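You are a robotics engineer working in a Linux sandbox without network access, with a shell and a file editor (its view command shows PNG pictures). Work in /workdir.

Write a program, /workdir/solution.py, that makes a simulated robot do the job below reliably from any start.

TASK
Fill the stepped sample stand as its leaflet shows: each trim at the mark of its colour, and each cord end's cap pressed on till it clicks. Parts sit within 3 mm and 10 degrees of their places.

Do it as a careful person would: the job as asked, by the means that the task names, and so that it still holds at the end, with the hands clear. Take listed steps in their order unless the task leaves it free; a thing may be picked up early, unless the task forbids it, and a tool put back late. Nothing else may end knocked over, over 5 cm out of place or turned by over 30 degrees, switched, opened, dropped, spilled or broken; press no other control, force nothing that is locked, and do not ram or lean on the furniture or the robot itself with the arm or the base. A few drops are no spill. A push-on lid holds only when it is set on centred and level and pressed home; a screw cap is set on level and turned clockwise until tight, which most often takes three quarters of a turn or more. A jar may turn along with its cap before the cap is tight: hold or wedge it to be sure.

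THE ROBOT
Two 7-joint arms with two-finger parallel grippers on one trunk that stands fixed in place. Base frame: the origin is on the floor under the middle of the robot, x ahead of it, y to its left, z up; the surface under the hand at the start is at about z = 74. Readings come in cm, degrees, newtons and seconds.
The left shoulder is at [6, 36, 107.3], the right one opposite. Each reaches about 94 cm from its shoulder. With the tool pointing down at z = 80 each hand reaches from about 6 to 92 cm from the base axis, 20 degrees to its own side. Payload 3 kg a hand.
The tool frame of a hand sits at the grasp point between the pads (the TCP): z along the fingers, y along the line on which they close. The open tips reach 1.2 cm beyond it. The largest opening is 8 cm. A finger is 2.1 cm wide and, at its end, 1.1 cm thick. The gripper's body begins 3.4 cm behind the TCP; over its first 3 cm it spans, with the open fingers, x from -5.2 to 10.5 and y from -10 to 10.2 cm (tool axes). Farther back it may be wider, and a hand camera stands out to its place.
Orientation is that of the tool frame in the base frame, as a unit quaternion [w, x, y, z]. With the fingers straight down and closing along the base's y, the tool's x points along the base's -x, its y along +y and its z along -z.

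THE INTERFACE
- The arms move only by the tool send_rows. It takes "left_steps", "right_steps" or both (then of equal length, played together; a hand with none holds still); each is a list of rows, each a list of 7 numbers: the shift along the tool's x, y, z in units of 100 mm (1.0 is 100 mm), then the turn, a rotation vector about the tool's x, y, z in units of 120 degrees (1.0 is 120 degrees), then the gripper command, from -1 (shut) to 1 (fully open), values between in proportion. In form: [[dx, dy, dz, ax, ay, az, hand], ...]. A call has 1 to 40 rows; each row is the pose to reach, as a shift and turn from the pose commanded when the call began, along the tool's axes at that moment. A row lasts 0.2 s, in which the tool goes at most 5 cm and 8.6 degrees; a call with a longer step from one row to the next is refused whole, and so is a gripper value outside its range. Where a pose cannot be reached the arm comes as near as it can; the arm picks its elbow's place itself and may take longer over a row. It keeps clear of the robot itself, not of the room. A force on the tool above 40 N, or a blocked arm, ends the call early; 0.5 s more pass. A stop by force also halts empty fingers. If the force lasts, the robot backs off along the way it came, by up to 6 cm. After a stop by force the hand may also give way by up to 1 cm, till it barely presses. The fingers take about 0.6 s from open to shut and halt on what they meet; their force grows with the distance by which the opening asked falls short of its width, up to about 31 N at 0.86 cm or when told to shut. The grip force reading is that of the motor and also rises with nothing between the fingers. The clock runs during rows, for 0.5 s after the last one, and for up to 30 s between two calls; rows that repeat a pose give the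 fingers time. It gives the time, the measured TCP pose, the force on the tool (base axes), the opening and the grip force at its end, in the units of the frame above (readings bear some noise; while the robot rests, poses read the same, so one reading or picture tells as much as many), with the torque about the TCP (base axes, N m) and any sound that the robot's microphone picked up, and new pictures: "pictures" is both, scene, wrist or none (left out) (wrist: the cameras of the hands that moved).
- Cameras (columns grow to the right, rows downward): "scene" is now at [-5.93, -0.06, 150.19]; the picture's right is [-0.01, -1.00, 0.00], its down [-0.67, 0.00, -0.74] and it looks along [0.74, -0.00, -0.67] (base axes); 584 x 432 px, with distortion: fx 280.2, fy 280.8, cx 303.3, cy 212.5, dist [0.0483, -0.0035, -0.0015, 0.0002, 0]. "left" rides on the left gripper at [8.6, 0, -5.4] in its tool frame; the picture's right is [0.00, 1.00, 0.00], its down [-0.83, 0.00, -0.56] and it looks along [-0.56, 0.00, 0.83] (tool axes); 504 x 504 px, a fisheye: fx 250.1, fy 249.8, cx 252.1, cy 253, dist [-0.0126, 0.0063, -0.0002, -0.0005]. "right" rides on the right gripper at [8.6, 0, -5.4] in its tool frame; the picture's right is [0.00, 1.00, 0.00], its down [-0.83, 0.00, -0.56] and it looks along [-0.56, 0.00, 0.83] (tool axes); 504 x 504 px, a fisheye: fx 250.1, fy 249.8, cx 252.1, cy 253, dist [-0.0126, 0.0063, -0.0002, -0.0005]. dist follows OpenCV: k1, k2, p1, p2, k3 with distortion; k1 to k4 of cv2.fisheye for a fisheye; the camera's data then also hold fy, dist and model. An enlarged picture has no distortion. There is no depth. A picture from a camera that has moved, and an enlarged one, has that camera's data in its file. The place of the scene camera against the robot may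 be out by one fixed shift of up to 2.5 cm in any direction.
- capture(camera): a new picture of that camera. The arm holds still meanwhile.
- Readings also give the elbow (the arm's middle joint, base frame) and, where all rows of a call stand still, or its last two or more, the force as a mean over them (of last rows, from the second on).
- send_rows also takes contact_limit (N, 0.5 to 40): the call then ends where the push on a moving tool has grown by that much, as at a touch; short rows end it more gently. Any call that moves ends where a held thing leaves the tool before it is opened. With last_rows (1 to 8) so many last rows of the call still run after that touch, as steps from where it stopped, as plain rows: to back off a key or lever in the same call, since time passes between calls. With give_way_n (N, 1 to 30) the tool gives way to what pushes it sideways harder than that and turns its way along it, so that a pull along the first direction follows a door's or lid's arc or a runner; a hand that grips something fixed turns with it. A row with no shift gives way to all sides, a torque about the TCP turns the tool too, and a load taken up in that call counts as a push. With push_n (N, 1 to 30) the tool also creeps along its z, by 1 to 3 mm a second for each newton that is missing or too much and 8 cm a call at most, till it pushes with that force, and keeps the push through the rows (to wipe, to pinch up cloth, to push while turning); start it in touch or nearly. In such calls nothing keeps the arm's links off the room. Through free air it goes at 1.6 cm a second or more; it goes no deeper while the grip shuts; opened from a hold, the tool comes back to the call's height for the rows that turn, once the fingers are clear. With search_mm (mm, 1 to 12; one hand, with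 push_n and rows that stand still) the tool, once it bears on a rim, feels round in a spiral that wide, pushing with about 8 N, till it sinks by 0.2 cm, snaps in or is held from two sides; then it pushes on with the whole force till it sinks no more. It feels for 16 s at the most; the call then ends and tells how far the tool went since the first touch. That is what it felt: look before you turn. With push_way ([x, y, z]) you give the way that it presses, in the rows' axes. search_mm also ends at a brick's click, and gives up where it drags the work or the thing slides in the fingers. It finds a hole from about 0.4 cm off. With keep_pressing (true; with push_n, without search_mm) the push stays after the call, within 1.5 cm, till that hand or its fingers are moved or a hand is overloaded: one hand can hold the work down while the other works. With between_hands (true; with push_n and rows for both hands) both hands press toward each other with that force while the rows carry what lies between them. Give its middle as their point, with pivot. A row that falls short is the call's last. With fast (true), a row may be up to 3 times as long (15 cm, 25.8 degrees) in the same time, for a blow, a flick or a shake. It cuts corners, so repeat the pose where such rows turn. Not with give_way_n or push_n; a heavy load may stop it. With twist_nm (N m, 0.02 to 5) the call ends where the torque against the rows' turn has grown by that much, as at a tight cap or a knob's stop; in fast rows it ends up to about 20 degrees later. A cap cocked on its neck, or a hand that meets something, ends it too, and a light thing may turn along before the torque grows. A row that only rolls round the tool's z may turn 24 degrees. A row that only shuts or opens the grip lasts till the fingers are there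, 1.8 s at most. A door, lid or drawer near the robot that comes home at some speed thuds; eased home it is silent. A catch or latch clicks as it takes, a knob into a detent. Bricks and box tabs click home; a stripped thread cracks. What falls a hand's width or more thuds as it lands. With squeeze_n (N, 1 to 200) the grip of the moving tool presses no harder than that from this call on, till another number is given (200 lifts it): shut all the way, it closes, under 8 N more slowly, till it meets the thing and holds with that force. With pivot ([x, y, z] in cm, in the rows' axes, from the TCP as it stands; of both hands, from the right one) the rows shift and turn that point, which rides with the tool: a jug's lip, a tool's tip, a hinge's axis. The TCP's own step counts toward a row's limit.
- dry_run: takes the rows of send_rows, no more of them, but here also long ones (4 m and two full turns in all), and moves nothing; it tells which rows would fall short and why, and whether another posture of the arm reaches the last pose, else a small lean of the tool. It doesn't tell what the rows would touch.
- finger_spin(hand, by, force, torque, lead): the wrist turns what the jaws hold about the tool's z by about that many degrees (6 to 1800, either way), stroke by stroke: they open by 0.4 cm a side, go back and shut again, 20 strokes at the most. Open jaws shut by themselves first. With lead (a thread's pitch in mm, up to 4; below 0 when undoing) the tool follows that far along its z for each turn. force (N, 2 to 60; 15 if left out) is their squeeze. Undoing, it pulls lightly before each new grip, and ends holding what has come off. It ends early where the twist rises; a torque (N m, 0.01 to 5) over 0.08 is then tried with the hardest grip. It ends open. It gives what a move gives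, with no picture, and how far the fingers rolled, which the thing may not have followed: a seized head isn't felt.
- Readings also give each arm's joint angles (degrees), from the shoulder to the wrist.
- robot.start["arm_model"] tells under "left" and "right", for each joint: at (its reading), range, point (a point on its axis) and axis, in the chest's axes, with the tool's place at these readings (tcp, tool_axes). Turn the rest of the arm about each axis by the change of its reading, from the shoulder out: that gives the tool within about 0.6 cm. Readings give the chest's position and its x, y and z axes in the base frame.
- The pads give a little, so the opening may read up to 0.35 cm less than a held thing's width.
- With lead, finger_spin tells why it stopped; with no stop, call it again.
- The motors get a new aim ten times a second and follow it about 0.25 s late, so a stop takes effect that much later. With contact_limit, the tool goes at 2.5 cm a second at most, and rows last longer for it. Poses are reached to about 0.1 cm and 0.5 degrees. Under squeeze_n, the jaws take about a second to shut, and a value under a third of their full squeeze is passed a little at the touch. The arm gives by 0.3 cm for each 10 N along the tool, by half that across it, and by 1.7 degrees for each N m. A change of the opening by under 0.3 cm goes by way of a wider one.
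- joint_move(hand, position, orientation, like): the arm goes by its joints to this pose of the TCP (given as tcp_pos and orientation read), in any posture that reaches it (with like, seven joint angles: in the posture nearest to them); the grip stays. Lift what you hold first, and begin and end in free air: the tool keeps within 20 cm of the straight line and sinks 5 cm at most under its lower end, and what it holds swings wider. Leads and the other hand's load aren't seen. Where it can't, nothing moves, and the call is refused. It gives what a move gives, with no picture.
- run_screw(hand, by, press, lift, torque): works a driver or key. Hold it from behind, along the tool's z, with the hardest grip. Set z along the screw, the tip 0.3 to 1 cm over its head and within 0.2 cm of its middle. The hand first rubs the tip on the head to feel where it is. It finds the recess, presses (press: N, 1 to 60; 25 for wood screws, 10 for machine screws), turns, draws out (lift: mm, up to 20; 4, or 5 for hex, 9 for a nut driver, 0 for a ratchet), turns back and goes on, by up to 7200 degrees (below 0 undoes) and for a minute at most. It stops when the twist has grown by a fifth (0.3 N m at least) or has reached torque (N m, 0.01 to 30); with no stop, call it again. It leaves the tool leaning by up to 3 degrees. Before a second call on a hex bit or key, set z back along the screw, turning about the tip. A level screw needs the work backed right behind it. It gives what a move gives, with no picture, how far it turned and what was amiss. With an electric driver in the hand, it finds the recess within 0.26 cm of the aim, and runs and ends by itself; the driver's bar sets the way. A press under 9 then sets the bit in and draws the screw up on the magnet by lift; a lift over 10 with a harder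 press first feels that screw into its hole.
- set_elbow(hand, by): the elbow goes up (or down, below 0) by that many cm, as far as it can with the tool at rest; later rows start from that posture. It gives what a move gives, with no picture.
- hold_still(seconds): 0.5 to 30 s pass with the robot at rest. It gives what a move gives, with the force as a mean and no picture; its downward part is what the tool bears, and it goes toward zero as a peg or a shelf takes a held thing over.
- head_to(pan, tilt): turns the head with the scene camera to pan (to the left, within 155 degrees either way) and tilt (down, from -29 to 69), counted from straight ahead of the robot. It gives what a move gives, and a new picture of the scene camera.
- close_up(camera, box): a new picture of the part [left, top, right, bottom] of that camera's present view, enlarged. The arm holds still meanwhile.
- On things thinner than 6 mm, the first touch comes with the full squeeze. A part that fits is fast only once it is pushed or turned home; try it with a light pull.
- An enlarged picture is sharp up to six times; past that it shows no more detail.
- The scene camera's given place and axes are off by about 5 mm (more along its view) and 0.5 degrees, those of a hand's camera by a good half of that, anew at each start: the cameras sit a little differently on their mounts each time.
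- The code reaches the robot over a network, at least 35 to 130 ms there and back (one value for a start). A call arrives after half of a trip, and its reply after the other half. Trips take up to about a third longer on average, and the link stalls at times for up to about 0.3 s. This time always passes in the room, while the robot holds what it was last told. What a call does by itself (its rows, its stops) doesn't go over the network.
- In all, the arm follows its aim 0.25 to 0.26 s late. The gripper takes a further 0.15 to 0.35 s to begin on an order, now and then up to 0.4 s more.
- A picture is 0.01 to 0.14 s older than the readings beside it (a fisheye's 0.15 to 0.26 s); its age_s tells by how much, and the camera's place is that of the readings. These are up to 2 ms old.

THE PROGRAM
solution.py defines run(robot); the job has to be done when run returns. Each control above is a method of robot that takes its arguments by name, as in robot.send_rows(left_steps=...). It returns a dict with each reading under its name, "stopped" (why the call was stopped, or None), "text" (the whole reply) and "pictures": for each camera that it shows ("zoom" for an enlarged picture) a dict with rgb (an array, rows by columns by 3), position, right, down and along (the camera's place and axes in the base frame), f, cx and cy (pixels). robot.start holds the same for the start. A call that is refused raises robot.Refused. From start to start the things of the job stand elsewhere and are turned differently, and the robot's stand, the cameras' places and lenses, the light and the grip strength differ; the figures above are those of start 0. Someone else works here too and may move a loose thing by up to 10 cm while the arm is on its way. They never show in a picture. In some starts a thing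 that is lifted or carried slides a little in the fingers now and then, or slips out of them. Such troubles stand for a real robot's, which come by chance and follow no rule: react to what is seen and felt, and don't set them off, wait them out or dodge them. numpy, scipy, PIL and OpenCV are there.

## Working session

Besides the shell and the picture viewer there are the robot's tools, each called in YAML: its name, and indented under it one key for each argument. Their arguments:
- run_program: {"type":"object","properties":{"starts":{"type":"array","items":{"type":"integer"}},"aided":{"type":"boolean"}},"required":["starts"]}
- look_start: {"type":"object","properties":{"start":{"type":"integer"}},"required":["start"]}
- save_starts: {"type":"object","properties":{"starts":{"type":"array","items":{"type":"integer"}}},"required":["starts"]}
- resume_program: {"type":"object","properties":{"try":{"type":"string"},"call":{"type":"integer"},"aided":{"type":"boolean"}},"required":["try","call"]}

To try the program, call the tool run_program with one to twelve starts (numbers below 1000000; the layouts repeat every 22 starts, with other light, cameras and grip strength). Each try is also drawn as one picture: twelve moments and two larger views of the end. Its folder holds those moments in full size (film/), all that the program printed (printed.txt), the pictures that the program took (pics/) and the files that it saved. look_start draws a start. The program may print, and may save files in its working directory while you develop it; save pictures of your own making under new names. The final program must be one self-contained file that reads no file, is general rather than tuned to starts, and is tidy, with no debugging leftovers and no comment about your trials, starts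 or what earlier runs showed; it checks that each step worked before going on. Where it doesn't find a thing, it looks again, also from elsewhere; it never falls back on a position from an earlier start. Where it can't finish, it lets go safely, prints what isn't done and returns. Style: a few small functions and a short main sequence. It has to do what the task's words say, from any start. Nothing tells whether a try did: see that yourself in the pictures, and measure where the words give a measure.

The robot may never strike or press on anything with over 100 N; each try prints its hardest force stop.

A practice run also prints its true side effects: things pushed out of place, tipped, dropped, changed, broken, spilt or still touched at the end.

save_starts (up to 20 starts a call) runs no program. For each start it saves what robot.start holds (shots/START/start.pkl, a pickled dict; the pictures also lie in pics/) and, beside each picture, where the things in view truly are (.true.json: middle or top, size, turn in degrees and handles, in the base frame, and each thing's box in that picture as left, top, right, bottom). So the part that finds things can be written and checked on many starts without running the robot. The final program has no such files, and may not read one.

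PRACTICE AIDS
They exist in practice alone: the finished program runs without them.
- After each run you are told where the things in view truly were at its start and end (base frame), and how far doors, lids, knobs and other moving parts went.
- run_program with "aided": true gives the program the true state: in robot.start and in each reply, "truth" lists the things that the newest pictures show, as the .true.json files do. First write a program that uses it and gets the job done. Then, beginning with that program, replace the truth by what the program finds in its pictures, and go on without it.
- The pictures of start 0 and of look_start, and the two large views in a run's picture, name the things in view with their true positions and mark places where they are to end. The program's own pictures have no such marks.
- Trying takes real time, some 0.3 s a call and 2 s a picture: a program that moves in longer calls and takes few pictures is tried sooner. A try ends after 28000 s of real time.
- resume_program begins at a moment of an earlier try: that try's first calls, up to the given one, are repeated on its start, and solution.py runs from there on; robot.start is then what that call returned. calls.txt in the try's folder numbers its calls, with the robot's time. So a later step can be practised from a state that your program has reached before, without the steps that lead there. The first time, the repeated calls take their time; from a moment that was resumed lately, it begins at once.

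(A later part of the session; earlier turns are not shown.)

```bash
cd /workdir && wc -l dev/sol.py && sed -n 1,330p dev/sol.py
```

```text
986 dev/sol.py
"""Fills the stepped sample stand: D-rings, sliders, bells, caps and beads, each at the mark of its colour.

Lengths are in cm and angles in degrees. A pose is a 4 x 4 matrix. A part's own frame has its origin at
the foot, z up, and y along the width on which the fingers close.
"""
from contextlib import suppress

import cv2
import numpy as np
from numpy.linalg import inv, norm
from scipy import ndimage
from scipy.optimize import least_squares
from scipy.spatial.transform import Rotation

# The stand's frame: x forward, y left, z up, from the middle of its front row of marks.
MARKS = np.array([[11.7, y, 3.2] for y in (11.0, 4.6, -2.4, -10.0)] + [[6.2, y, 1.6] for y in (9.0, 0.6, -8.4)]
                 + [[0.0, y, 0.0] for y in (12.2, 7.4, 2.6, -2.6, -7.4, -12.2)])
STEP_EDGES, STAND_HALF_WIDTH = (-0.85, 4.9, 10.45, 15.9), 14.5
TABLE_X, TABLE_Z, STEP_HEIGHT, BOARD_HEIGHT = (55, 95), 74.0, 1.6, 0.9
# Least and greatest hue, and least saturation.
HUES = {"red": (-14, 9, 0.3), "orange": (10, 23, 0.45), "yellow": (36, 62, 0.38), "green": (90, 175, 0.2),
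        "blue": (220, 243, 0.3), "purple": (247, 295, 0.24)}
WOOD = (22, 37, 0.22)
PIXELS = 24  # to the centimetre, in the crops that outlines are fitted to
HOVER, HIGH = 3.8, 95.0  # the hand's height over a grip, and the level at which it is free to swing round
LOOKOUTS = np.array([(72, 31), (72, -27), (68, 2), (68, 16), (68, -12), (83, 9), (83, -7), (86, 31), (86, -27),
                     (70, 50), (70, -44)])
TRIES = 8


class Trouble(Exception):
    """A step did not work out."""


# ---------------------------------------------------------------- geometry

def turn(*vector):
    return Rotation.from_rotvec(vector, degrees=True).as_matrix()


def rotvec(frame):
    return Rotation.from_matrix(frame[:3, :3]).as_rotvec(degrees=True)


def pose(position=(0, 0, 0), rotation=np.eye(3)):
    return np.block([[rotation, np.reshape(position, (3, 1))], [np.zeros(3), 1]])


def spun(angle):
    return pose(rotation=turn(0, 0, angle))


def raised(frame, by):
    return pose((0, 0, by)) @ frame


def placed(frame, points):
    return points @ frame[:3, :3].T + frame[:3, 3]


def heading(frame):
    return np.degrees(np.arctan2(-frame[0, 1], frame[1, 1]))


def level(stand, points):
    """The height of the table, or of the stand's step, under the points."""
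    x, y, _ = placed(inv(stand), points).T
    return stand[2, 3] + STEP_HEIGHT * (np.searchsorted(STEP_EDGES, x) % 4 * (abs(y) < STAND_HALF_WIDTH) - 1)


def tool(position, yaw=0, pitch=0):
    """A hand that points down, leaning forward by `pitch`, with its camera on the far side."""
    return pose(position, turn(0, 0, yaw) @ turn(0, -pitch, 0) @ np.diag([1, -1, -1]))


# ---------------------------------------------------------------- the parts

def bar(y0, y1, z0, z1):
    return [(y0, z0), (y1, z0), (y1, z1), (y0, z1)]


def block(low, high):
    return np.stack(np.meshgrid(*zip(low, high)), -1).reshape(1, 8, 3)


RISERS = [block((x - 0.2, -STAND_HALF_WIDTH, (k - 1) * STEP_HEIGHT), (x + 0.2, STAND_HALF_WIDTH, k * STEP_HEIGHT))
          for k, x in enumerate(STEP_EDGES[:3])]


def slab(*outlines):
    """The convex pieces of a flat part, from their outlines (y, z)."""
    return np.array([[(x, y, z) for y, z in outline for x in (-0.25, 0.25)] for outline in outlines])


def lathe(*profile):
    """The convex pieces of a round part, from its profile (radius, z)."""
    t = np.linspace(0, 2 * np.pi, 20, endpoint=False)
    hoops = [np.c_[r * np.cos(t), r * np.sin(t), z + 0 * t] for r, z in profile]
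    return np.array([np.vstack(pair) for pair in zip(hoops, hoops[1:])])


def d_ring(width):
    a, b, t = width / 2, 0.275 + 0.425 * width, np.linspace(0, np.pi, 11)
    outer, inner = (np.c_[(a - d) * np.cos(t), 1 + (b - d) * np.sin(t)] for d in (0, 0.5))
    return slab(bar(-a, a, 0, 0.5), bar(-a, 0.5 - a, 0, 1), bar(a - 0.5, a, 0, 1),
                *([outer[k], outer[k + 1], inner[k + 1], inner[k]] for k in range(10)))


def slider(width):
    a = width / 2
    return slab(bar(-a, 0.5 - a, 0, 2.9), bar(a - 0.5, a, 0, 2.9), *(bar(-a, a, z, z + 0.5) for z in (0, 1.2, 2.4)))


class Part:
    """`seat` is its place from its mark, and `entry` how far it goes in there. The fingers stay `low` over its foot
    when it stands, and take it by its `waist` when it lies."""

    def __init__(self, kind, shape, mark, colours, seat, entry, low, waist):
        self.kind, self.shape, self.colour, self.home = kind, shape, colours[mark], pose(MARKS[mark] + seat)
        self.entry, self.low, self.waist = entry, low, waist
        self.depth, self.width, self.height = np.ptp(shape, axis=(0, 1))
        self.flat, self.middle = self.depth < 1, np.array([0, 0, self.height / 2])
        self.pose, self.sunk, self.whereabouts = None, 0.0, LOOKOUTS[0 if self.flat else 2 if kind == "bead" else 1]
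        self.on_stand = self.done = self.upset = self.fallen = False
        self.tries, self.bad_grips = 0, []

    def __str__(self):
        return f"{self.colour} {self.kind}"

    def showing(self):
        """The shape without what a collar hides of it."""
        return np.maximum(self.shape, [-np.inf, -np.inf, self.sunk])

    def span(self, grip):
        """How far the fingers stand apart in that grip."""
        return np.ptp(self.shape @ grip[:3, 1])

    def upended(self, frame):
        return frame @ pose(2 * self.middle, turn(0, 180, 0))

    def alike(self, frame):
        """The poses in which it looks the same as in that one."""
        ends = [frame] + [self.upended(frame)] * (self.kind in ("slider", "bead"))
        return [end @ spun(angle) for end in ends for angle in np.arange(0, 360, 180 if self.flat else 7.5)]

    def holder(self):
        """Points on the collar or pin that it stands in."""
        x, y = (0.55, self.width / 2 + 0.35) if self.flat else (0.25, 0.25) if self.kind == "bead" else (1.1, 1.1)
        return np.stack(np.meshgrid((-x, 0, x), np.linspace(-y, y, 11), (0, self.entry)), -1).reshape(-1, 3)


def list_parts(colours):
    """All the parts, in the order of the leaflet."""
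    bell = lathe((0.8, 0), (0.8, 0.7), (1.1, 1.55), (1.1, 2.7))
    cap = lathe((0.8, 0), (0.8, 0.5), (1.08, 0.55), (1.08, 1.35), (0.9, 1.65), (0.4, 1.8))
    bead = lathe((0.8, 0), (1.15, 0.6), (1.15, 1.6), (0.8, 2.2))
    return ([Part("D-ring", d_ring(w), k, colours, (2, 0, 0), 0.7, 0.95, 1.0) for k, w in enumerate((3, 3.5, 4.2, 5))]
            + [Part("slider", slider(w), k, colours, (2, 0, 0), 0.7, 1.2, 2.2) for k, w in enumerate((3.5, 4.2, 5), 4)]
            + [Part("bell", bell, k, colours, (2.28, 0, 0), 0.8, 1.35, 2.1) for k in (7, 8, 9)]
            + [Part("cap", cap, k, colours, (2.28, 0, 2.2), 0.5, 1.15, 1.45) for k in (7, 8, 9)]
            + [Part("bead", bead, k, colours, (2.28, 0, 0), 1.65, 0.7, 1.5) for k in (10, 11, 12)])


# ---------------------------------------------------------------- pictures

class View:
    """A picture and its camera, corrected for the camera's seat on the hand and its colour cast."""

    def __init__(self, picture, mount=np.zeros(6), balance=1.0, fingers=None):
        axes = np.array([picture[k] for k in ("right", "down", "along")], float)
        self.picture, self.rgb, self.fingers = picture, np.float32(picture["rgb"] * balance), fingers
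        self.eye = np.array(picture["position"], float) + mount[:3] @ axes
        self.axes = turn(*mount[3:]) @ axes

    def project(self, points):
        c, q = self.picture, (points - self.eye) @ self.axes.T
        if c.get("model") == "fisheye":
            r = np.maximum(np.hypot(q[..., 0], q[..., 1]), 1e-9)
            t = np.arctan2(r, q[..., 2])
            scale = t * np.polyval([*c["dist"][3::-1], 1], t * t) / r
        else:
            scale = 1 / np.maximum(q[..., 2], 1e-3)
        return q[..., :2] * scale[..., None] * [c["f"], c.get("fy", c["f"])] + [c["cx"] - 0.5, c["cy"] - 0.5]

    def sample(self, points, image=None):
        image = self.rgb if image is None else image
        return cv2.remap(image, np.float32(self.project(points)), None, cv2.INTER_LINEAR)

    def crop(self, centre, radius):
        """An undistorted view of what lies within `radius` of a point."""
        distance, half = norm(centre - self.eye), int(radius * PIXELS)
        along = (centre - self.eye) / distance
        right = np.cross(self.axes[1], along)
        right /= norm(right)
        down, steps = np.cross(along, right), (np.arange(-half, half)[:, None] + 0.5) / PIXELS
        return View(dict(rgb=self.sample(centre + steps * right + steps[:, None] * down), position=self.eye,
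                         right=right, down=down, along=along, f=distance * PIXELS, cx=half, cy=half),
                    fingers=self.fingers)

    def silhouette(self, *shapes):
        """How much of each pixel the shapes cover."""
        height, width = self.rgb.shape[:2]
        mask = np.zeros((3 * height, 3 * width), np.uint8)
        for shape in shapes:
            for piece in np.int32(np.round(np.clip(self.project(shape), -2000, 2000) * 48 + 16)):
                cv2.fillConvexPoly(mask, cv2.convexHull(piece), 255, cv2.LINE_8, 4)
        return cv2.resize(mask, (width, height), interpolation=cv2.INTER_AREA) / np.float32(255)

    def likeness(self, colour):
        """How much each pixel looks like that colour, from 0 to 1."""
        rgb = cv2.GaussianBlur(self.rgb, (0, 0), 0.7)
        hue, saturation, value = cv2.split(cv2.cvtColor(rgb, cv2.COLOR_RGB2HSV))
        if colour == "black":
            (red, green, blue), usual = cv2.split(rgb), np.percentile(value, 60) + 1
            margins = [(0.72 - value / usual) / 0.15, (0.17 - (red - blue) / usual) / 0.06,
                       (0.14 - (blue - red) / (value + 5)) / 0.06, (0.3 - abs(2 * green - red - blue) / (value + 5)) / 0.1]
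        else:
            low, high, least = HUES.get(colour, WOOD)
            hue = (hue + 40) % 360 - 40
            margins = [(hue - low) / 4, (high - hue) / 4, (saturation - least) / 0.1]
        return np.float32(np.clip(0.5 + np.min(margins, 0), 0, 1))


def search_stand(view, guess, reach, swing):
    """The stand's pose near a guess at which its marks are most vivid against their sides."""
    vivid = np.ptp(view.rgb, axis=2) / (view.rgb.max(2) + 20)
    dx, dy = np.meshgrid(np.arange(-reach, reach, 0.25), np.arange(-reach, reach, 0.4))
    shifts, best = np.stack([dx, dy, 0 * dx], -1), (-np.inf, guess)
    for yaw in np.arange(-swing, swing + 0.1, 1.5):
        stand, score = guess @ spun(yaw), 0
        for mark in MARKS:
            middle, *sides = (view.sample(placed(stand, mark + [0, y, 0]) + shifts, vivid) for y in (0, -1.9, 1.9))
            score = score + middle - np.maximum(*sides)
        k = np.unravel_index(score.argmax(), score.shape)
        if score[k] > best[0]:
            best = (score[k], pose(shifts[k]) @ stand)
    return best[1]


def see_marks(view, stand):
    """The marks that show whole: number -> (pixel of the middle, colour, colour of the stand beside it)."""
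    x, y = np.meshgrid(np.linspace(-0.88, 0.88, 45), np.linspace(-1.8, 1.8, 91), indexing="ij")
    grid, found = np.stack([x, y, 0 * x], -1), {}
    for number, mark in enumerate(MARKS):
        points = placed(stand, mark + grid)
        patch = view.sample(points)
        ink, ground = np.median(patch[18:27, 35:56], (0, 1)), np.median(patch[:, [0, -1]], (0, 1))
        contrast = ink - ground
        labels = ndimage.label((patch - ground) @ contrast > contrast @ contrast / 2)[0]
        inside = labels == labels[22, 45]
        size = np.sqrt(12 * grid[inside].var(0))[:2]
        if norm(contrast) > 30 and (np.abs(size - (1.0, 2.14)) < (0.12, 0.17)).all():
            found[number] = (view.project(points[inside].mean(0)), ink, ground)
    return found


def mark_errors(view, stand, found):
    """By how many centimetres, across the view, the marks lie off their places."""
    points = placed(stand, MARKS[list(found)])
    scale = norm(points - view.eye, axis=1, keepdims=True) / view.picture["f"]
    return (view.project(points) - [mark[0] for mark in found.values()]) * scale


def name_colour(rgb):
    hue, saturation, _ = cv2.cvtColor(np.float32([[rgb]]), cv2.COLOR_RGB2HSV)[0, 0]
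    nearest = min(HUES, key=lambda name: abs((hue - np.mean(HUES[name][:2]) + 180) % 360 - 180))
    return nearest if saturation > 0.25 else "black"


def overlap(crops, pieces):
    """How well a shape covers its colour in the crops, from 0 to 1."""
    scores = []
    for view, seen, care in crops:
        mask = view.silhouette(pieces)
        near = cv2.dilate(mask, np.ones((PIXELS, PIXELS)))
        scores.append((mask * seen * care).sum() / ((np.maximum(mask, seen * near) * care).sum() + 50))
    return np.mean(scores)


def height_error(crops, pieces):
    """By how much the coloured patch lies higher than a shape, going by the parallax of their middles."""
    slopes, offsets = [], []
    for view, seen, care in crops:
        mask, middle = view.silhouette(pieces), pieces.mean((0, 1))
        patch = seen * cv2.dilate(mask, np.ones((PIXELS, PIXELS)))
        offsets += list(np.subtract(*(ndimage.center_of_mass(m * care + 1e-9)[::-1] for m in (patch, mask))))
        slopes += list((view.project(middle + np.eye(3)) - view.project(middle)).T)
    return np.linalg.lstsq(slopes, offsets, rcond=None)[0][2]


def shows_plug(view, top):
    """Whether the cap under a point stands on its head: from above, a dark ring then shows round its plug."""
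    radius, angle = np.meshgrid(np.arange(0.3, 1.01, 0.07), np.linspace(0, 2 * np.pi, 36))
    light = view.sample(top + np.stack([radius * np.cos(angle), radius * np.sin(angle), 0 * radius], -1)).sum(2)
    banks = np.minimum(np.maximum.accumulate(light, 1), np.maximum.accumulate(light[:, ::-1], 1)[:, ::-1])
    return np.median((banks - light).max(1)) > 0.1 * light[:, 0].mean()


def fit(crops, shape, start, slack, blurs=(6, 3, 1.5)):
    """Moves a shape from `start` till its outline matches. `slack`: its likely shift and turn, on level axes."""
    free, slack, steps = np.flatnonzero(slack), np.array(slack, float), np.array([0.025, 0.025, 0.025, 1, 1, 1])
    middle = pose(placed(start, shape.mean((0, 1)))) @ spun(heading(start))

    def frame(x):
        return middle @ pose(x[:3], turn(*x[3:])) @ inv(middle) @ start

    def errors(x, blur):
        pieces = placed(frame(x), shape)
        return np.concatenate([cv2.GaussianBlur((view.silhouette(pieces) - seen) * care, (0, 0), blur)[::2, ::2].ravel()
                               for view, seen, care in crops] + [x[free] / slack[free]])

    x = np.zeros(6)
    for blur in np.repeat(blurs, 3):
        slopes = np.array([errors(x + d, blur) - errors(x - d, blur) for d in np.diag(steps)[free] * blur]).T
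        x[free] -= np.linalg.lstsq(slopes, errors(x, blur), rcond=None)[0] * steps[free] * blur * 2
    return frame(x), overlap(crops, placed(frame(x), shape))


def fit_fallen(crops, part, spot):
    """The pose of a part that may lie any way up, and how well that matches."""
    def guess(yaw, tilt):
        return pose(spot, turn(0, 0, yaw) @ turn(0, tilt, 0)) @ pose(-part.middle)

    starts = [max((guess(yaw, tilt) for yaw in range(0, 360, 15)), key=lambda g: overlap(crops, placed(g, part.shape)))
              for tilt in range(0, 181, 30)]
    return max((fit(crops, part.shape, start, (1, 1, 1, 30, 30, 30), (8, 4, 2)) for start in starts), key=lambda f: f[1])


# ---------------------------------------------------------------- one arm
```

```bash
cd /workdir && sed -n 330,660p dev/sol.py
```

```text
class Arm:
    """An arm with its hand camera. `stand` is where this arm's own readings put the stand."""

    def __init__(self, robot, side):
        self.robot, self.side, self.sign = robot, side, 1 if side == "left" else -1
        self.reply, self.shoulder = robot.start, np.array([6, 36 * self.sign, 107.3])
        self.aim, self.opening, self.span, self.heard = self.pose, 8.0, 0.0, ""
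        self.mount, self.balance, self.stand = np.zeros(6), np.ones(3), None

    @property
    def pose(self):
        w, x, y, z = self.reply[self.side + "_orientation"]
        return pose(self.reply[self.side + "_tcp_pos"], Rotation.from_quat([x, y, z, w]).as_matrix())

    @property
    def gap(self):
        return self.reply[self.side + "_finger_gap"]

    def move(self, *targets, step=4.0, opening=None, rest=1, **options):
        """Goes straight through the poses; tells whether it got to the last."""
        self.opening = self.opening if opening is None else opening
        path = [self.aim]
        for target, step in zip(targets, np.broadcast_to(step, len(targets))):
            last, way = path[-1], inv(path[-1]) @ target
            count = int(max(norm(way[:3, 3]) / step, norm(rotvec(way)) / 8)) + 1
            path += [last @ pose(way[:3, 3] * k, turn(*rotvec(way) * k)) for k in np.arange(1, count + 1) / count]
        path, size = path[1:] + path[-1:] * rest, 40 if options else 22
        return all(self.send(path[first:first + size], options) for first in range(0, len(path), size))

    def rows(self, path):
        ways = [inv(self.aim) @ target for target in path]
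        return {self.side + "_steps": [np.r_[way[:3, 3] / 10, rotvec(way) / 120, self.opening / 4 - 1].round(6).tolist()
                                       for way in ways]}

    def send(self, path, options):
        """Plays the poses as rows, and keeps track of the pose that the arm is left aiming at."""
        self.reply = self.robot.send_rows(**self.rows(path), **options)
        self.heard += "".join(line for line in self.reply["text"].splitlines() if line.startswith("heard"))
        error = inv(path[-1]) @ self.pose
        strayed = norm(error[:3, 3]) > 0.8 or norm(rotvec(error)) > 1.5
        self.aim = self.pose if strayed or options else path[-1]
        return not self.reply["stopped"]

    def ease(self, target, limit):
        """Comes down on a pose gently. After such a move the reading tells well what the arm is aiming at."""
        return self.move(raised(target, 0.7), target, step=(0.35, 0.1), rest=0, contact_limit=limit)

    def touch_down(self, clear, most):
        """Goes down, slowly after the `clear` way, till it touches something; tells whether it did."""
        return not self.move(raised(self.aim, -clear), raised(self.aim, -most), step=(0.2, 0.08), rest=0, contact_limit=3)

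    def holds(self):
        return self.opening == 0 and self.gap > self.span - 0.6

    def let_go(self):
        self.move(self.aim, opening=self.span + 0.9, rest=2)
        self.move(raised(self.aim, HOVER), step=1.5)

    def reaches(self, path):
        return "every row is in reach" in self.robot.dry_run(**self.rows(path))["text"]

    def rise(self):
        """Goes up into free air, if need be with the hand more in line with the forearm."""
        (x, y, _), rotation = self.aim[:3, 3], self.aim[:3, :3]
        forearm = self.aim[:3, 3] - self.reply[self.side + "_elbow"]
        lean = np.degrees(np.cross(rotation[:, 2], forearm / norm(forearm)))
        for share in (0, 0.5, 1, 1.5):
            path = [pose((ahead, y, HIGH), turn(*lean * share) @ rotation) for ahead in (x, min(x, 72))]
            if self.reaches(path):
                break
        self.move(*path)
        if self.pose[2, 3] < HIGH - 4:
            raise Trouble("the arm cannot rise")

    def unwind(self, target):
        """Rises and goes by the joints towards a pose, into a posture that leaves the wrist room to all sides."""
        self.rise()
        steeper = turn(*np.degrees(np.cross(target[:3, 2], (0, 0, -0.6)))) @ target[:3, :3]
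        roll = (44 + self.sign * heading(target @ spun(180))) % 360 - 209
        with suppress(self.robot.Refused):
            self.reply = self.robot.joint_move(
                hand=self.side, position=[min(float(target[0, 3]), 72), float(target[1, 3]), HIGH],
                orientation=np.roll(Rotation.from_matrix(steeper).as_quat(), 1).tolist(),
                like=[0, 35, 0, 110, 0, 25, min(float(roll), 115)])
            self.aim = self.pose

    def go_over(self, target, height, options):
        """Goes up to that height, across and down to a pose, if the arm can as it stands; tells whether it did."""
        path = [raised(end, max(height - end[2, 3], 0)) for end in (self.aim, target)] + [target]
        if height < HIGH and norm(rotvec(inv(self.aim) @ target)) > 75 or not self.reaches(path):
            return False
        for way in (path, [target], [target]):
            if not self.move(*way, **options):
                raise Trouble(self.reply["stopped"])
            miss = norm(self.aim[:3, 3] - target[:3, 3])
            if not 0.4 < miss < 2.5:
                break
        return miss <= 0.4

    def travel(self, target, height, **options):
        """Goes to a pose, keeping the TCP at that height or over it on the way."""
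        if not self.go_over(target, height, options):
            self.unwind(target)
            if not self.go_over(target, HIGH, options):
                raise Trouble("out of reach")

    def hang_over(self, x, y, z):
        """Brings the open hand to a point, leaning the more the farther out that is, so that the wrist stays bent."""
        pitch = 1.15 * (norm((x, y) - self.shoulder[:2]) - 42) + 0.8 * (z - 91)
        self.travel(tool((x, y, z), 0, np.clip(pitch, 5, 42)), min(z, 88), opening=8, rest=2)

    def park(self):
        self.hang_over(62, 44 * self.sign, HIGH)

    def view(self, picture):
        a = self.gap / 2
        fingers = np.vstack([block((-1.2, side * (a - 0.1), -1), (1.2, side * (a + 1.5), 1.35)) for side in (-1, 1)])
        return View(picture, self.mount, self.balance, placed(self.pose, fingers))

    def look(self):
        return self.view(self.robot.capture(camera=self.side)["pictures"][self.side])

    def zoom(self, view, centre, radius):
        """An enlarged picture of that part of the present view."""
        half = view.picture["f"] * radius / norm(centre - view.eye)
        middle = np.clip(view.project(centre), half, np.array(view.rgb.shape[1::-1]) - half)
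        reply = self.robot.close_up(camera=self.side, box=[int(v) for v in (*middle - half, *middle + half)])
        return self.view(reply["pictures"]["zoom"])

    def spare_reach(self, frames):
        """By how much the arm could stretch further at these poses."""
        offset = frames[..., :3, 3] - self.shoulder
        along = (offset * frames[..., :3, 2]).sum(-1)
        return 71.9 - np.hypot(along - 20.7, np.sqrt((offset ** 2).sum(-1) - along ** 2) - 8.8)

    def find_stand(self):
        for x, y in ((75, 9), (68, 2), (76, 18), (60, 12)):
            self.travel(tool((x, y * self.sign, 92)) @ spun(180), HIGH)
            view = self.look()
            stand = search_stand(view, pose((x, 0, TABLE_Z + STEP_HEIGHT)), 14, 21)
            if len(see_marks(view, stand)) >= 5:
                return view, stand
        raise Trouble("the stand is not to be seen")

    def calibrate(self):
        """Finds the stand, and the camera's seat and cast, from views on both sides of a half turn of the wrist."""
        view, stand = self.find_stand()
        pictures, side = [view.picture], self.sign
        for x, y, z, yaw, pitch, roll in ((-1, 3, 12, -30, 5, 180), (-9, 12, 17, 0, 0, 90), (0, 7, 13, 0, 15, 0),
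                                          (2, 1, 12, -35, 30, 0), (3, 3, 11, 5, 55, 0)):
            self.move(stand @ tool((x, y * side, z), yaw * side, pitch) @ spun(-roll * side), rest=2)
            pictures.append(self.look().picture)

        def errors(x):
            marks = [mark_errors(View(p, x[:6]), stand @ pose(x[6:9], turn(0, 0, x[9])), found) for p, found in seen]
            return np.r_[np.vstack(marks).ravel(), x[:6] * 0.15, x[8] * 0.5]

        x, self.stand = np.zeros(10), None
        for _ in range(3):
            views = [View(picture, self.mount) for picture in pictures]
            seen = [(v.picture, see_marks(v, search_stand(v, stand, 2.5, 1.5) if self.stand is None else self.stand))
                    for v in views]
            seen = [(picture, found) for picture, found in seen if len(found) >= 3]
            if len(seen) < 3:
                raise Trouble("too few marks show")
            x = least_squares(errors, x, loss="soft_l1", f_scale=0.05).x
            self.mount, self.stand = x[:6], stand @ pose(x[6:9], turn(0, 0, x[9]))
        white = np.median([mark[2] for _, found in seen for mark in found.values()], 0)
        self.balance = white.mean() / white
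        return [(number, mark[1] * self.balance) for _, found in seen for number, mark in found.items()]

    def see_stand(self, view, spot):
        """The stand's pose as this very view has it, going most by the marks near a spot; None if it does not show."""
        for reach, swing, least in ((0, 0, 4), (1.5, 3, 4), (13, 30, 5), (0, 0, 3)):
            stand = search_stand(view, self.stand, reach, swing) if reach else self.stand
            found = see_marks(view, stand)
            if len(found) >= least:
                break
        else:
            return None
        weights = 1 / (1 + norm(placed(stand, MARKS[list(found)]) - spot, axis=1, keepdims=True) / 8)

        def errors(x):
            return np.r_[(mark_errors(view, stand @ pose(x[:3], turn(0, 0, x[3])), found) * weights).ravel(),
                         x * (0.05, 0.05, 0.2, 0.03)]

        x = least_squares(errors, np.zeros(4), loss="soft_l1", f_scale=0.03).x
        return stand @ pose(x[:3], turn(0, 0, x[3]))


# ---------------------------------------------------------------- the job

def grip_on(part, pitch):
    """The hand's pose on an upright part, with the pads' lowest corner in its middle plane."""
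    return tool((0, 0, part.low), 0, pitch) @ pose((1.05, 0, -1.2))


def side_grip(part, pitch):
    """The hand's pose on a part that lies, with the pads' deepest corner nearly through to its far side."""
    angle, edge = np.radians(pitch), 1.05 if pitch > 90 else -1.05
    z = part.waist + np.clip((0.45 if part.flat else 1) * (np.tan(angle) - 1 / np.tan(angle)) / 2, -1.05, 1.05)
    if pitch > 90:
        z = min(z, part.height - 0.15 - 2.1 * np.sin(angle))
    return tool((part.depth / 2 - 0.1, 0, z), 0, pitch) @ pose((edge, 0, -1.2))


def end_grip(part, pitch, side):
    """As `side_grip`, but from the left or the right, with the fingers on the part's foot and top."""
    return pose(part.middle, turn(90 * side, 0, 0)) @ pose((0, 0, -part.waist)) @ side_grip(part, pitch)


def hand_boxes(width):
    """One half of a hand that is about to close on that width: the finger in three boxes, body, back and camera."""
    a = width / 2
    return np.array([[(-1.05, a, 0.2), (1.05, a + 1.8, 1.2)], [(-1.05, a, -1.2), (1.05, a + 2.4, 0.2)],
                     [(-1.3, a, -3.4), (1.3, a + 3.2, -1.2)], [(-3.2, -1, -12), (3.2, 10.2, -3.3)],
                     [(-5.2, -1, -8.3), (0, 4, -4.5)], [(0, -1, -8), (9.8, 3, -4.85)]])


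def clearance(hand, width, points):
    """The least distance between a hand and the points."""
    boxes = hand_boxes(width)
    local = placed(inv(hand), points[norm(points - hand[:3, 3], axis=1) < 14])[:, None]
    local[..., 1] = np.abs(local[..., 1])
    return norm(local - np.clip(local, boxes[:, 0], boxes[:, 1]), axis=-1).min(initial=9)


def headroom(hand, width, stand):
    """The least height of a hand over the table and the steps. The fingertips, which may touch, count as higher."""
    corners = np.vstack([block(*box)[0] for box in hand_boxes(width)])
    corners = placed(hand, np.vstack([corners, corners * (1, -1, 1)]))
    return (corners[:, 2] - level(stand, corners) + 0.5 * (np.arange(96) % 48 < 16)).min()


class Job:
    def __init__(self, robot):
        self.arms = [Arm(robot, "left"), Arm(robot, "right")]
        self.busy, self.parts, self.colours, self.collars = None, [], [], []

    def use(self, arm):
        if self.busy not in (None, arm):
            self.busy.park()
        self.busy = arm
        return arm

    def read_stand(self):
        inks = []
        for arm in self.arms:
            arm.move(pose((55, 40 * arm.sign, 100), arm.aim[:3, :3]))
        for arm in self.arms[::-1]:
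            inks += self.use(arm).calibrate()
        if len({number for number, _ in inks}) < len(MARKS):
            raise Trouble("not all the marks can be read")
        self.colours = [name_colour(np.median([ink for n, ink in inks if n == k], 0)) for k in range(len(MARKS))]
        self.parts = list_parts(self.colours)

    def follow_stand(self, arm, view, spot):
        """Keeps up with the stand, which is loose, and with what is on it; gives its pose as the view has it."""
        stand = arm.see_stand(view, spot)
        if stand is None:
            return arm.stand
        shift = raised(stand, arm.stand[2, 3] - stand[2, 3]) @ inv(arm.stand)
        for other in self.arms:
            other.stand = shift @ other.stand
        for part in self.parts:
            if part.on_stand:
                part.pose = shift @ part.pose
        return stand

    def mishap(self, part, trouble):
        """Notes what went wrong with a part, and drops the places of the loose ones near it, which may have moved."""
        print(f"{part}: {trouble}")
        part.upset, part.on_stand, part.done = True, False, False
        for other in self.parts:
            if not other.on_stand and norm(other.whereabouts - part.whereabouts) < 25:
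                other.pose = None

    # ------------------------------------------------------------ finding parts

    def masks(self, arm, view, part):
        """Where a view shows the part's colour, and where that tells something: not on its like that is known."""
        known = [placed(arm.stand, mark + block((-0.7, -1.3, 0), (0.7, 1.3, 0)))
                 for mark, colour in zip(MARKS, self.colours) if colour == part.colour]
        if part.colour == "black":
            known += [view.fingers] + [placed(arm.stand, riser) for riser in RISERS]
        for other in self.parts:
            if other is not part and other.pose is not None and other.colour == part.colour:
                known.append(placed(arm.stand @ other.home, other.shape * (1.05, 1.05, 1)) if other.done
                             else placed(other.pose, other.shape * (1.15, 1.15, 1.05)))
            if part.colour == "black" and other.kind != "cap":
                known.append(placed(arm.stand @ other.home, other.holder()[None] * (1.35, 1.07, 1.15)))
        return view, view.likeness(part.colour), 1 - view.silhouette(*known)

    def support(self, arm, views, spot):
        """The height on which a thing at that spot rests, and whether that is a board's."""
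        z, t = level(arm.stand, spot), np.linspace(0, 2 * np.pi, 40)
        around = np.c_[spot[0] + 1.8 * np.cos(t), spot[1] + 1.8 * np.sin(t), z + BOARD_HEIGHT + 0 * t][None]
        wooden = z < TABLE_Z + 1 and np.mean([view.sample(around, view.likeness("wood")) for view in views]) > 0.3
        return z + BOARD_HEIGHT * wooden, wooden

    def spots(self, arm, views, part, centre, reach):
        """The middles of the patches on which all views agree that they have the part's colour."""
        low, high = centre[:2] - reach, centre[:2] + reach
        axes = np.arange(*np.clip((low[0], high[0]), *TABLE_X), 0.2), np.arange(low[1], high[1], 0.2)
        grid = np.stack(np.meshgrid(*axes, TABLE_Z + np.arange(0.1, 8.5, 0.25), indexing="ij"), -1)
        votes = [view.sample(grid.reshape(len(grid), -1, 3), seen * care)
                 for view, seen, care in (self.masks(arm, view, part) for view in views)]
        labels = ndimage.label(np.min(votes, 0).reshape(grid.shape[:3]) > 0.5, np.ones((3, 3, 3)))[0]
        sizes = np.bincount(labels.ravel())
        return [grid[labels == k].mean(0) for k in np.argsort(-sizes) if 30 < sizes[k] < 14000 and k]

    def match(self, arm, views, part, spot):
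        """The upright pose in which the part best explains the patch at a spot: (score, pose, depth in a collar)."""
        crops = [self.masks(arm, view.crop(spot, part.width / 2 + 1.5), part) for view in views]
        z, wooden = self.support(arm, views, spot)
        part.sunk = 0.6 if wooden and part.kind not in ("cap", "bead") else 0.0
        ray = spot - np.mean([view.eye for view in views], 0)
        spot = spot + ray * (z + (part.sunk + part.height) / 2 - spot[2]) / ray[2]
        guesses = [pose((*spot[:2], z), turn(0, 0, yaw)) for yaw in (range(-90, 90, 12) if part.flat else [0])]
        start = max(guesses, key=lambda guess: overlap(crops, placed(guess, part.showing())))
        frame, score = fit(crops, part.showing(), start, (1, 1, 0, 0, 0, 20 * part.flat), (6, 2))
        if not part.flat:  # a bell and its cap differ more in height than in outline
            score -= np.clip(abs(height_error(crops, placed(frame, part.showing())) - 0.2) - 0.35, 0, 1) / 2
        return score, frame, part.sunk

    def match_any_way(self, arm, views, part, spot):
        """As `match`, but the part may also have fallen over."""
        upright = self.match(arm, views, part, spot)
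        crops = [self.masks(arm, view.crop(spot, part.width / 2 + 1.5), part) for view in views]
        frame, score = fit_fallen(crops, part, spot)
```

```bash
cd /workdir && sed -n 660,990p dev/sol.py
```

```text
        frame, score = fit_fallen(crops, part, spot)
        score, frame, sunk = upright if upright[0] > score - 0.04 else (score, frame, 0.0)
        if part.kind == "cap" and abs(frame[2, 2]) > 0.87:
            if shows_plug(views[1], placed(frame, part.middle) + (0, 0, 0.6)) == (frame[2, 2] > 0):
                frame = part.upended(frame)
        return score, frame, sunk

    def vacant(self, spot):
        return all(norm(placed(part.pose, part.middle) - spot) > 1.45 for part in self.parts if part.pose is not None)

    def note(self, matches):
        """Takes the good matches for the parts' poses: first those that bear out a former place, then the best."""
        for part, score, frame, sunk in sorted(matches, key=lambda m: (norm(m[2][:2, 3] - m[0].whereabouts) > 0.5, -m[1])):
            if score > 0.65 and part.pose is None and self.vacant(placed(frame, part.middle)):
                part.pose, part.sunk, part.whereabouts = frame, sunk, frame[:2, 3]
                part.fallen = max(other[2, 2] for other in part.alike(frame)) < 0.87

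    def inspect(self, arm, wanted, spot):
        """Looks closely at a spot from three sides, for the wanted part or a missing one of its colour."""
        views = []
        for offset in ((-11, -12), (-5, 0), (-11, 12)):
            arm.hang_over(*spot[:2] + offset, TABLE_Z + 12)
            views.append(arm.zoom(arm.look(), spot, wanted.width / 2 + 2.5))
        for spot in self.spots(arm, views, wanted, spot, (4, 4))[:1]:
            self.note([(part, *self.match_any_way(arm, views, part, spot)) for part in self.parts
                       if part.pose is None and part.colour == wanted.colour])

    def survey(self, wanted, centre, back, least):
        """Looks round a spot from two sides for all parts whose place is not known, and closer at what has the
        `least` likeness to the wanted one."""
        arm, views = self.use(self.arms[int(centre[1] < 0)]), []
        for aside in (-6, 6):
            arm.hang_over(centre[0] - back, centre[1] + aside, TABLE_Z + 17.5)
            views.append(arm.look())
        spots = {part: self.spots(arm, views, part, centre, (19, 14)) for part in self.parts if part.pose is None}
        self.note([(part, *self.match(arm, views, part, spot)) for part in spots if not part.upset for spot in spots[part]])
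        hunches = [(self.match_any_way(arm, views, wanted, spot)[0], spot) for spot in spots[wanted][:12]
                   if wanted.pose is None and self.vacant(spot)]
        for score, spot in sorted(hunches, key=lambda hunch: -hunch[0]):
            if score > least and wanted.pose is None:
                with suppress(Trouble):
                    self.inspect(arm, wanted, spot)

    def find(self, part):
        """Searches the table for a part, outwards from where it was last; then again, harder and from other viewpoints."""
        for back, least in ((9, 0.68 if part.colour == "black" else 0.45), (3, 0.4)):
            for centre in sorted(LOOKOUTS, key=lambda centre: norm(centre - part.whereabouts)):
                with suppress(Trouble):
                    self.survey(part, centre, back, least)
                if part.pose is not None:
                    return
        print(f"{part}: it is not to be seen")
        part.tries = TRIES

    def close_look(self, arm, view, part, guess, slack):
        centre, radius = placed(guess, part.showing().mean((0, 1))), part.width / 2 + 1.3
        crop = arm.zoom(view, centre, radius).crop(centre, radius)
        return fit([self.masks(arm, crop, part)], part.showing(), guess, slack)

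    # ------------------------------------------------------------ planning

    def obstacles(self, arm, part):
        """Points on the steps and the other parts; for the low grips on a fallen part also on collars and pins."""
        x, y = np.meshgrid(np.arange(STEP_EDGES[1], STEP_EDGES[3], 0.8), np.linspace(-1, 1, 37) * STAND_HALF_WIDTH)
        points = [placed(arm.stand, np.c_[x.ravel(), y.ravel(), STEP_HEIGHT * (1 + (x.ravel() > STEP_EDGES[2]))])]
        for other in self.parts:
            own_bell = part.kind == "cap" and other.kind == "bell" and other.colour == part.colour and other.done
            if other is not part and other.pose is not None and (part.fallen or not own_bell):
                points += [placed(other.pose, other.shape * (1, narrow, 1)).reshape(-1, 3)
                           for narrow in ((1, 0.5, 0) if other.flat else (1,))]
            if part.fallen and other.kind != "cap":
                points.append(placed(arm.stand @ other.home, other.holder()))
        return np.vstack(points + (self.collars if part.fallen else []))

    def merit(self, arm, part, frame, grip, points):
        """How well a grip suits the hand with the part in that pose: 1 is ample, under 0 too tight."""
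        hand = frame @ grip
        reach, twist = arm.spare_reach(hand), abs(heading(hand @ spun(180)))
        if reach < 0 or hand[2, 2] > -0.4 or twist > 95 and not part.fallen:
            return -np.inf
        board = placed(frame, part.shape)[..., 2].min() - level(arm.stand, placed(frame, part.middle))
        room = min(clearance(hand, part.span(grip), points),
                   headroom(hand, part.span(grip), arm.stand) - np.clip(board, 0, BOARD_HEIGHT))
        awkward = 0 if part.fallen else twist / 500 + max(twist - 46, 0) / 50
        return min(reach / 1.5, (room - 0.1) / 0.5, 1) - awkward - 0.4 * sum(norm(hand - bad) < 0.6 for bad in part.bad_grips)

    def plan(self, part, start, seats, grips):
        """The best way from a pose to one of the seats, given in the stand's frame: (merit, arm, grip, start, seat)."""
        options = []
        for arm in self.arms:
            points = self.obstacles(arm, part)
            for grip, cost in grips:
                (first, source), (second, goal) = (
                    max(((self.merit(arm, part, frame, grip, points), frame) for frame in frames),
                        key=lambda option: round(option[0], 3), default=(-np.inf, start))
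                    for frames in (part.alike(start), [arm.stand @ seat for seat in seats]))
                merit = min(first, second) - cost - abs(start[1, 3] - 30 * arm.sign) / 1000
                options.append((merit, arm, grip, source, inv(arm.stand) @ goal))
        return max(options, key=lambda option: option[0])

    def route(self, part):
        """The next move of an upright part: home, or into a free slot from which the other hand can take it home."""
        grips = [(grip_on(part, pitch), abs(pitch - 25) / 200) for pitch in range(16, 54, 2)]
        options = [self.plan(part, part.pose, part.alike(part.home), grips)]
        if options[0][0] < 0 and part.flat:
            for other in self.parts:
                slot = self.arms[0].stand @ other.home
                if other.flat and other is not part and other.width >= part.width and self.vacant(placed(slot, part.middle)):
                    merit, *way = self.plan(part, part.pose, [other.home], grips)
                    merit = min(merit, self.plan(part, slot, [part.home], grips)[0]) - (other.width - part.width) / 10
                    options.append((merit, *way))
        return max(options, key=lambda option: option[0])

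    def rescue_route(self, part):
        """The next move of a fallen part: onto its foot at the edge of a step, past which the hand can hang down;
        or else to where it lies just right for that, on the table with its top towards the robot."""
        arm, points = self.arms[0], self.obstacles(self.arms[0], part)
        perches = [pose((STEP_EDGES[step] + (0.35 if part.flat else 0.85), y, step * STEP_HEIGHT))
                   for step in (1, 0, 2) for y in sorted(range(-10, 11, 2), key=abs)]
        perches = [perch for perch in perches if clearance(arm.stand @ perch @ grip_on(part, 42), part.width, points) > 0.4]
        upright = self.plan(part, part.pose, perches, [(side_grip(part, 59), 0)])
        if upright[0] > 0.05:
            return upright
        beds = [pose((x, y, part.depth / 2 - STEP_HEIGHT), turn(0, 0, 180) @ turn(0, 90, 0))
                for x in (-7, -10, -13) for y in sorted(range(-12, 13, 2), key=abs)]
        beds = [bed for bed in beds if clearance(arm.stand @ bed @ side_grip(part, 59), part.width, points) > 0.7
                and norm(points - placed(arm.stand @ bed, part.middle), axis=1).min() > 3]
        beds += [bed @ pose((-0.6, 0, 0), turn(0, 15, 0)) for bed in beds if not part.flat]
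        grips = [(side_grip(part, pitch), abs(pitch - 90) / 200) for pitch in (59, 70, 90, 110, 125, 134)]
        grips += [(end_grip(part, pitch, side), 0.6 - pitch / 200) for pitch in (45, 60, 75, 90) for side in (-1, 1)]
        return self.plan(part, part.pose, beds, [(grip @ spun(roll), cost) for grip, cost in grips for roll in (0, 180)])

    def safe_height(self, arm, part, target, below):
        """The TCP's height for going to a target with something that reaches `below` it."""
        points = self.obstacles(arm, part)
        line = np.linspace(arm.aim[:2, 3], target[:2, 3], 25)
        near = norm(points[:, None, :2] - line, axis=-1).min(1) < (14 if part.fallen else 7)
        return points[near, 2].max(initial=TABLE_Z + 4) + 1.0 + below + 2 * part.fallen

    # ------------------------------------------------------------ moving parts

    def pick(self, arm, part, grip):
        """Takes the part; gives its pose in the hand."""
        arm.span = part.span(grip)
        for _ in range(3):
            hover = raised(part.pose @ grip, HOVER)
            arm.travel(hover, self.safe_height(arm, part, hover, 3), opening=arm.span + 1.2, rest=2)
            guess = part.pose
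            part.pose, score = self.close_look(arm, arm.look(), part, guess, (1, 1, 0, 0, 0, 20 * part.flat))
            if score < 0.45:
                raise Trouble("it is no longer where it was")
            if norm(part.pose[:3, 3] - guess[:3, 3]) < 0.5:
                break
        target = part.pose @ grip
        arm.move(raised(target, HOVER - 0.3), rest=0)
        reached = arm.ease(raised(target, 0.7), 7) and arm.ease(target, 4)
        if arm.pose[2, 3] < target[2, 3] + (0.6 if part.fallen and not part.flat else 0.3):
            arm.move(raised(arm.aim, 0 if reached else 0.06), opening=0, rest=2)
        if abs(arm.gap - arm.span) > 0.35:
            arm.let_go()
            raise Trouble("the fingers did not get round it")
        if part.sunk and not part.on_stand:
            self.collars.append(placed(part.pose, np.minimum(part.holder(), (9, 9, part.sunk))))
        part.sunk, part.on_stand, held = 0.0, False, inv(arm.pose) @ part.pose
        arm.move(raised(arm.aim, 1.2), step=0.15, rest=0)
        return held

    def carry(self, arm, part, held, frame):
        """Brings the held part to a pose."""
        target = frame @ inv(held)
        if arm.holds():
            arm.travel(target, self.safe_height(arm, part, target, target[2, 3] - frame[2, 3] + 0.5), rest=2)
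        if not arm.holds():
            raise Trouble("it slipped out")

    def line_up(self, arm, part, held, seat, sag=0.01):
        """Looks at the held part and the stand together; gives the part's pose in the hand, and that of the seat."""
        aside = np.copysign(STAND_HALF_WIDTH + 3, seat[1, 3]) - seat[1, 3] if part.colour == "black" else 0
        self.carry(arm, part, held, arm.stand @ pose((0 if part.flat else -3, aside, part.entry + 1.3)) @ seat)
        view = arm.look()
        goal = self.follow_stand(arm, view, placed(arm.stand, seat[:3, 3])) @ seat
        frame, score = self.close_look(arm, view, part, arm.pose @ held, (0.3, 0.05, sag, 1, 4 if part.flat else 1, 1))
        return (inv(arm.pose) @ frame if score > 0.6 else held), goal

    def feel_foot(self, arm, part, held, seat):
        """Touches the mark before a seat with the held part; gives its pose in the hand, put right in height."""
        ground = arm.stand @ pose((-2.2, 0, 0)) @ seat
        self.carry(arm, part, held, raised(ground, 1.8))
        if not arm.touch_down(0.8, 3.0):
            return held
        frame = arm.pose @ held
        return inv(arm.pose) @ raised(frame, ground[2, 3] - frame[2, 3])

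    def lower(self, arm, part, target):
        """Lowers the held part to a pose of the hand, feeling round if it lands on a rim; tells whether it is in."""
        def home():
            return "snap" in arm.heard if part.kind == "cap" else arm.pose[2, 3] - target[2, 3] < 0.2

        arm.heard, down = "", (target[:3, :3].T @ (0, 0, -1)).tolist()
        arm.move(raised(target, part.entry + 1.3), step=1.5, rest=0)
        if arm.ease(raised(target, part.entry + 0.45), 6):
            arm.move(raised(target, part.entry + 0.15), raised(target, -1.4), step=0.09, rest=0,
                     contact_limit=14 if part.kind == "cap" else 6)
        if not arm.holds():
            raise Trouble("it slipped out")
        if not home():
            arm.move(arm.aim, rest=2, push_n=20 if part.kind == "cap" else 12, search_mm=3.5, push_way=down)
        return home()

    def insert(self, arm, part, held, seat):
        """Carries the held part to a seat and puts it in, aiming anew each time that it stays out."""
        for attempt in range(6):
            if attempt in (2, 4):
                self.view_seat(arm, seat)
            if attempt and part.kind != "cap":
                held = self.feel_foot(arm, part, held, seat)
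            held, goal = self.line_up(arm, part, held, seat, 0.2 if attempt and part.kind == "cap" else 0.01)
            if self.lower(arm, part, goal @ inv(held)):
                return
            arm.move(raised(goal @ inv(held), part.entry + 1.3), step=0.2, rest=0)
        raise Trouble("it does not go in")

    def set_down(self, arm, part, held, seat):
        """Carries the held part to a free place, and down till it rests there."""
        held, goal = self.line_up(arm, part, held, seat) if seat[2, 2] > 0.9 else (held, arm.stand @ seat)
        self.carry(arm, part, held, raised(goal, 1.5))
        arm.touch_down(0.8, 2.5)

    def put_back(self, arm, part, held, source):
        """Brings the held part to rest where it came from or, failing that, where the hand is."""
        with suppress(Trouble):
            self.carry(arm, part, held, raised(source, 2))
        arm.touch_down(0.5, arm.aim[2, 3] - TABLE_Z)

    def view_seat(self, arm, seat):
        """Draws back to where a seat and the marks round it show well; gives the view, and the seat's pose in it."""
        spot = placed(arm.stand, seat[:3, 3])
        arm.travel(tool(spot + (-12, 0, 7), 0, 30), spot[2] + 6, rest=2)
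        view = arm.look()
        return view, self.follow_stand(arm, view, spot) @ seat

    def check(self, arm, part, seat):
        """Looks whether the part stands in a seat."""
        view, goal = self.view_seat(arm, seat)
        part.sunk = 0.0 if part.kind == "bead" else part.entry
        frame, score = self.close_look(arm, view, part, goal, (1, 1, 0, 0, 0, 10 * part.flat))
        if score < 0.45 or norm(frame[:3, 3] - goal[:3, 3]) > 0.5:
            raise Trouble("it did not stay in its place")
        part.pose, part.on_stand, part.done = goal, True, norm(seat[:3, 3] - part.home[:3, 3]) < 0.1
        part.whereabouts = goal[:2, 3]

    def shift(self, part):
        """One move of a part. Where it was left is looked at afterwards."""
        merit, arm, grip, source, seat = self.rescue_route(part) if part.fallen else self.route(part)
        if merit < -0.7:
            raise Trouble("no hand can get at it")
        part.pose = source
        part.bad_grips.append(source @ grip)
        held = self.pick(self.use(arm), part, grip)
        part.bad_grips.pop()
        try:
            (self.set_down if part.fallen else self.insert)(arm, part, held, seat)
        except Trouble:
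            if arm.holds():
                self.put_back(arm, part, held, part.pose)
            raise
        finally:
            arm.let_go()
            part.whereabouts = arm.aim[:2, 3]
        if part.fallen:
            part.pose, part.upset = None, True
        else:
            self.check(arm, part, seat)

    # ------------------------------------------------------------ the steps

    def fill(self, kind):
        """Puts in all the parts of a kind: first any that is astray on the stand, then from the nearest on."""
        def waiting():
            return [part for number, part in enumerate(self.parts) if part.kind == kind and not part.done
                    and part.tries < TRIES and (kind != "cap" or self.parts[number - 3].done)]

        def order(part):
            return level(self.arms[0].stand, part.pose[:3, 3]) < TABLE_Z + 1, part.tries, part.pose[0, 3]

        while waiting():
            lost = [part for part in self.parts if part.pose is None and part.tries < TRIES]
            if lost:
                self.find(lost[0])
                continue
            part = min(waiting(), key=order)
            part.tries += 1
            try:
                self.shift(part)
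            except Trouble as trouble:
                self.mishap(part, trouble)

    def look_over(self):
        """Looks whether all that was put in is still in its place; what is not gets some more tries."""
        for number, part in enumerate(self.parts):
            capped = part.kind == "bell" and self.parts[number + 3].done
            try:
                if part.done and not capped:
                    self.check(self.busy, part, part.home)
            except Trouble as trouble:
                self.mishap(part, trouble)
            part.tries = TRIES // 2

    def undone(self):
        return [str(part) for part in self.parts if not part.done]


def run(robot):
    job = Job(robot)
    try:
        job.read_stand()
    except Trouble as trouble:
        print(f"Nothing is put in, as the stand cannot be read: {trouble}")
    for _ in range(2):
        if job.undone():
            for kind in ("D-ring", "slider", "bell", "cap", "bead"):
                job.fill(kind)
            job.look_over()
    with suppress(Trouble):
        job.busy.park()
    if job.undone():
        print("Not in place:", ", ".join(job.undone()))
```

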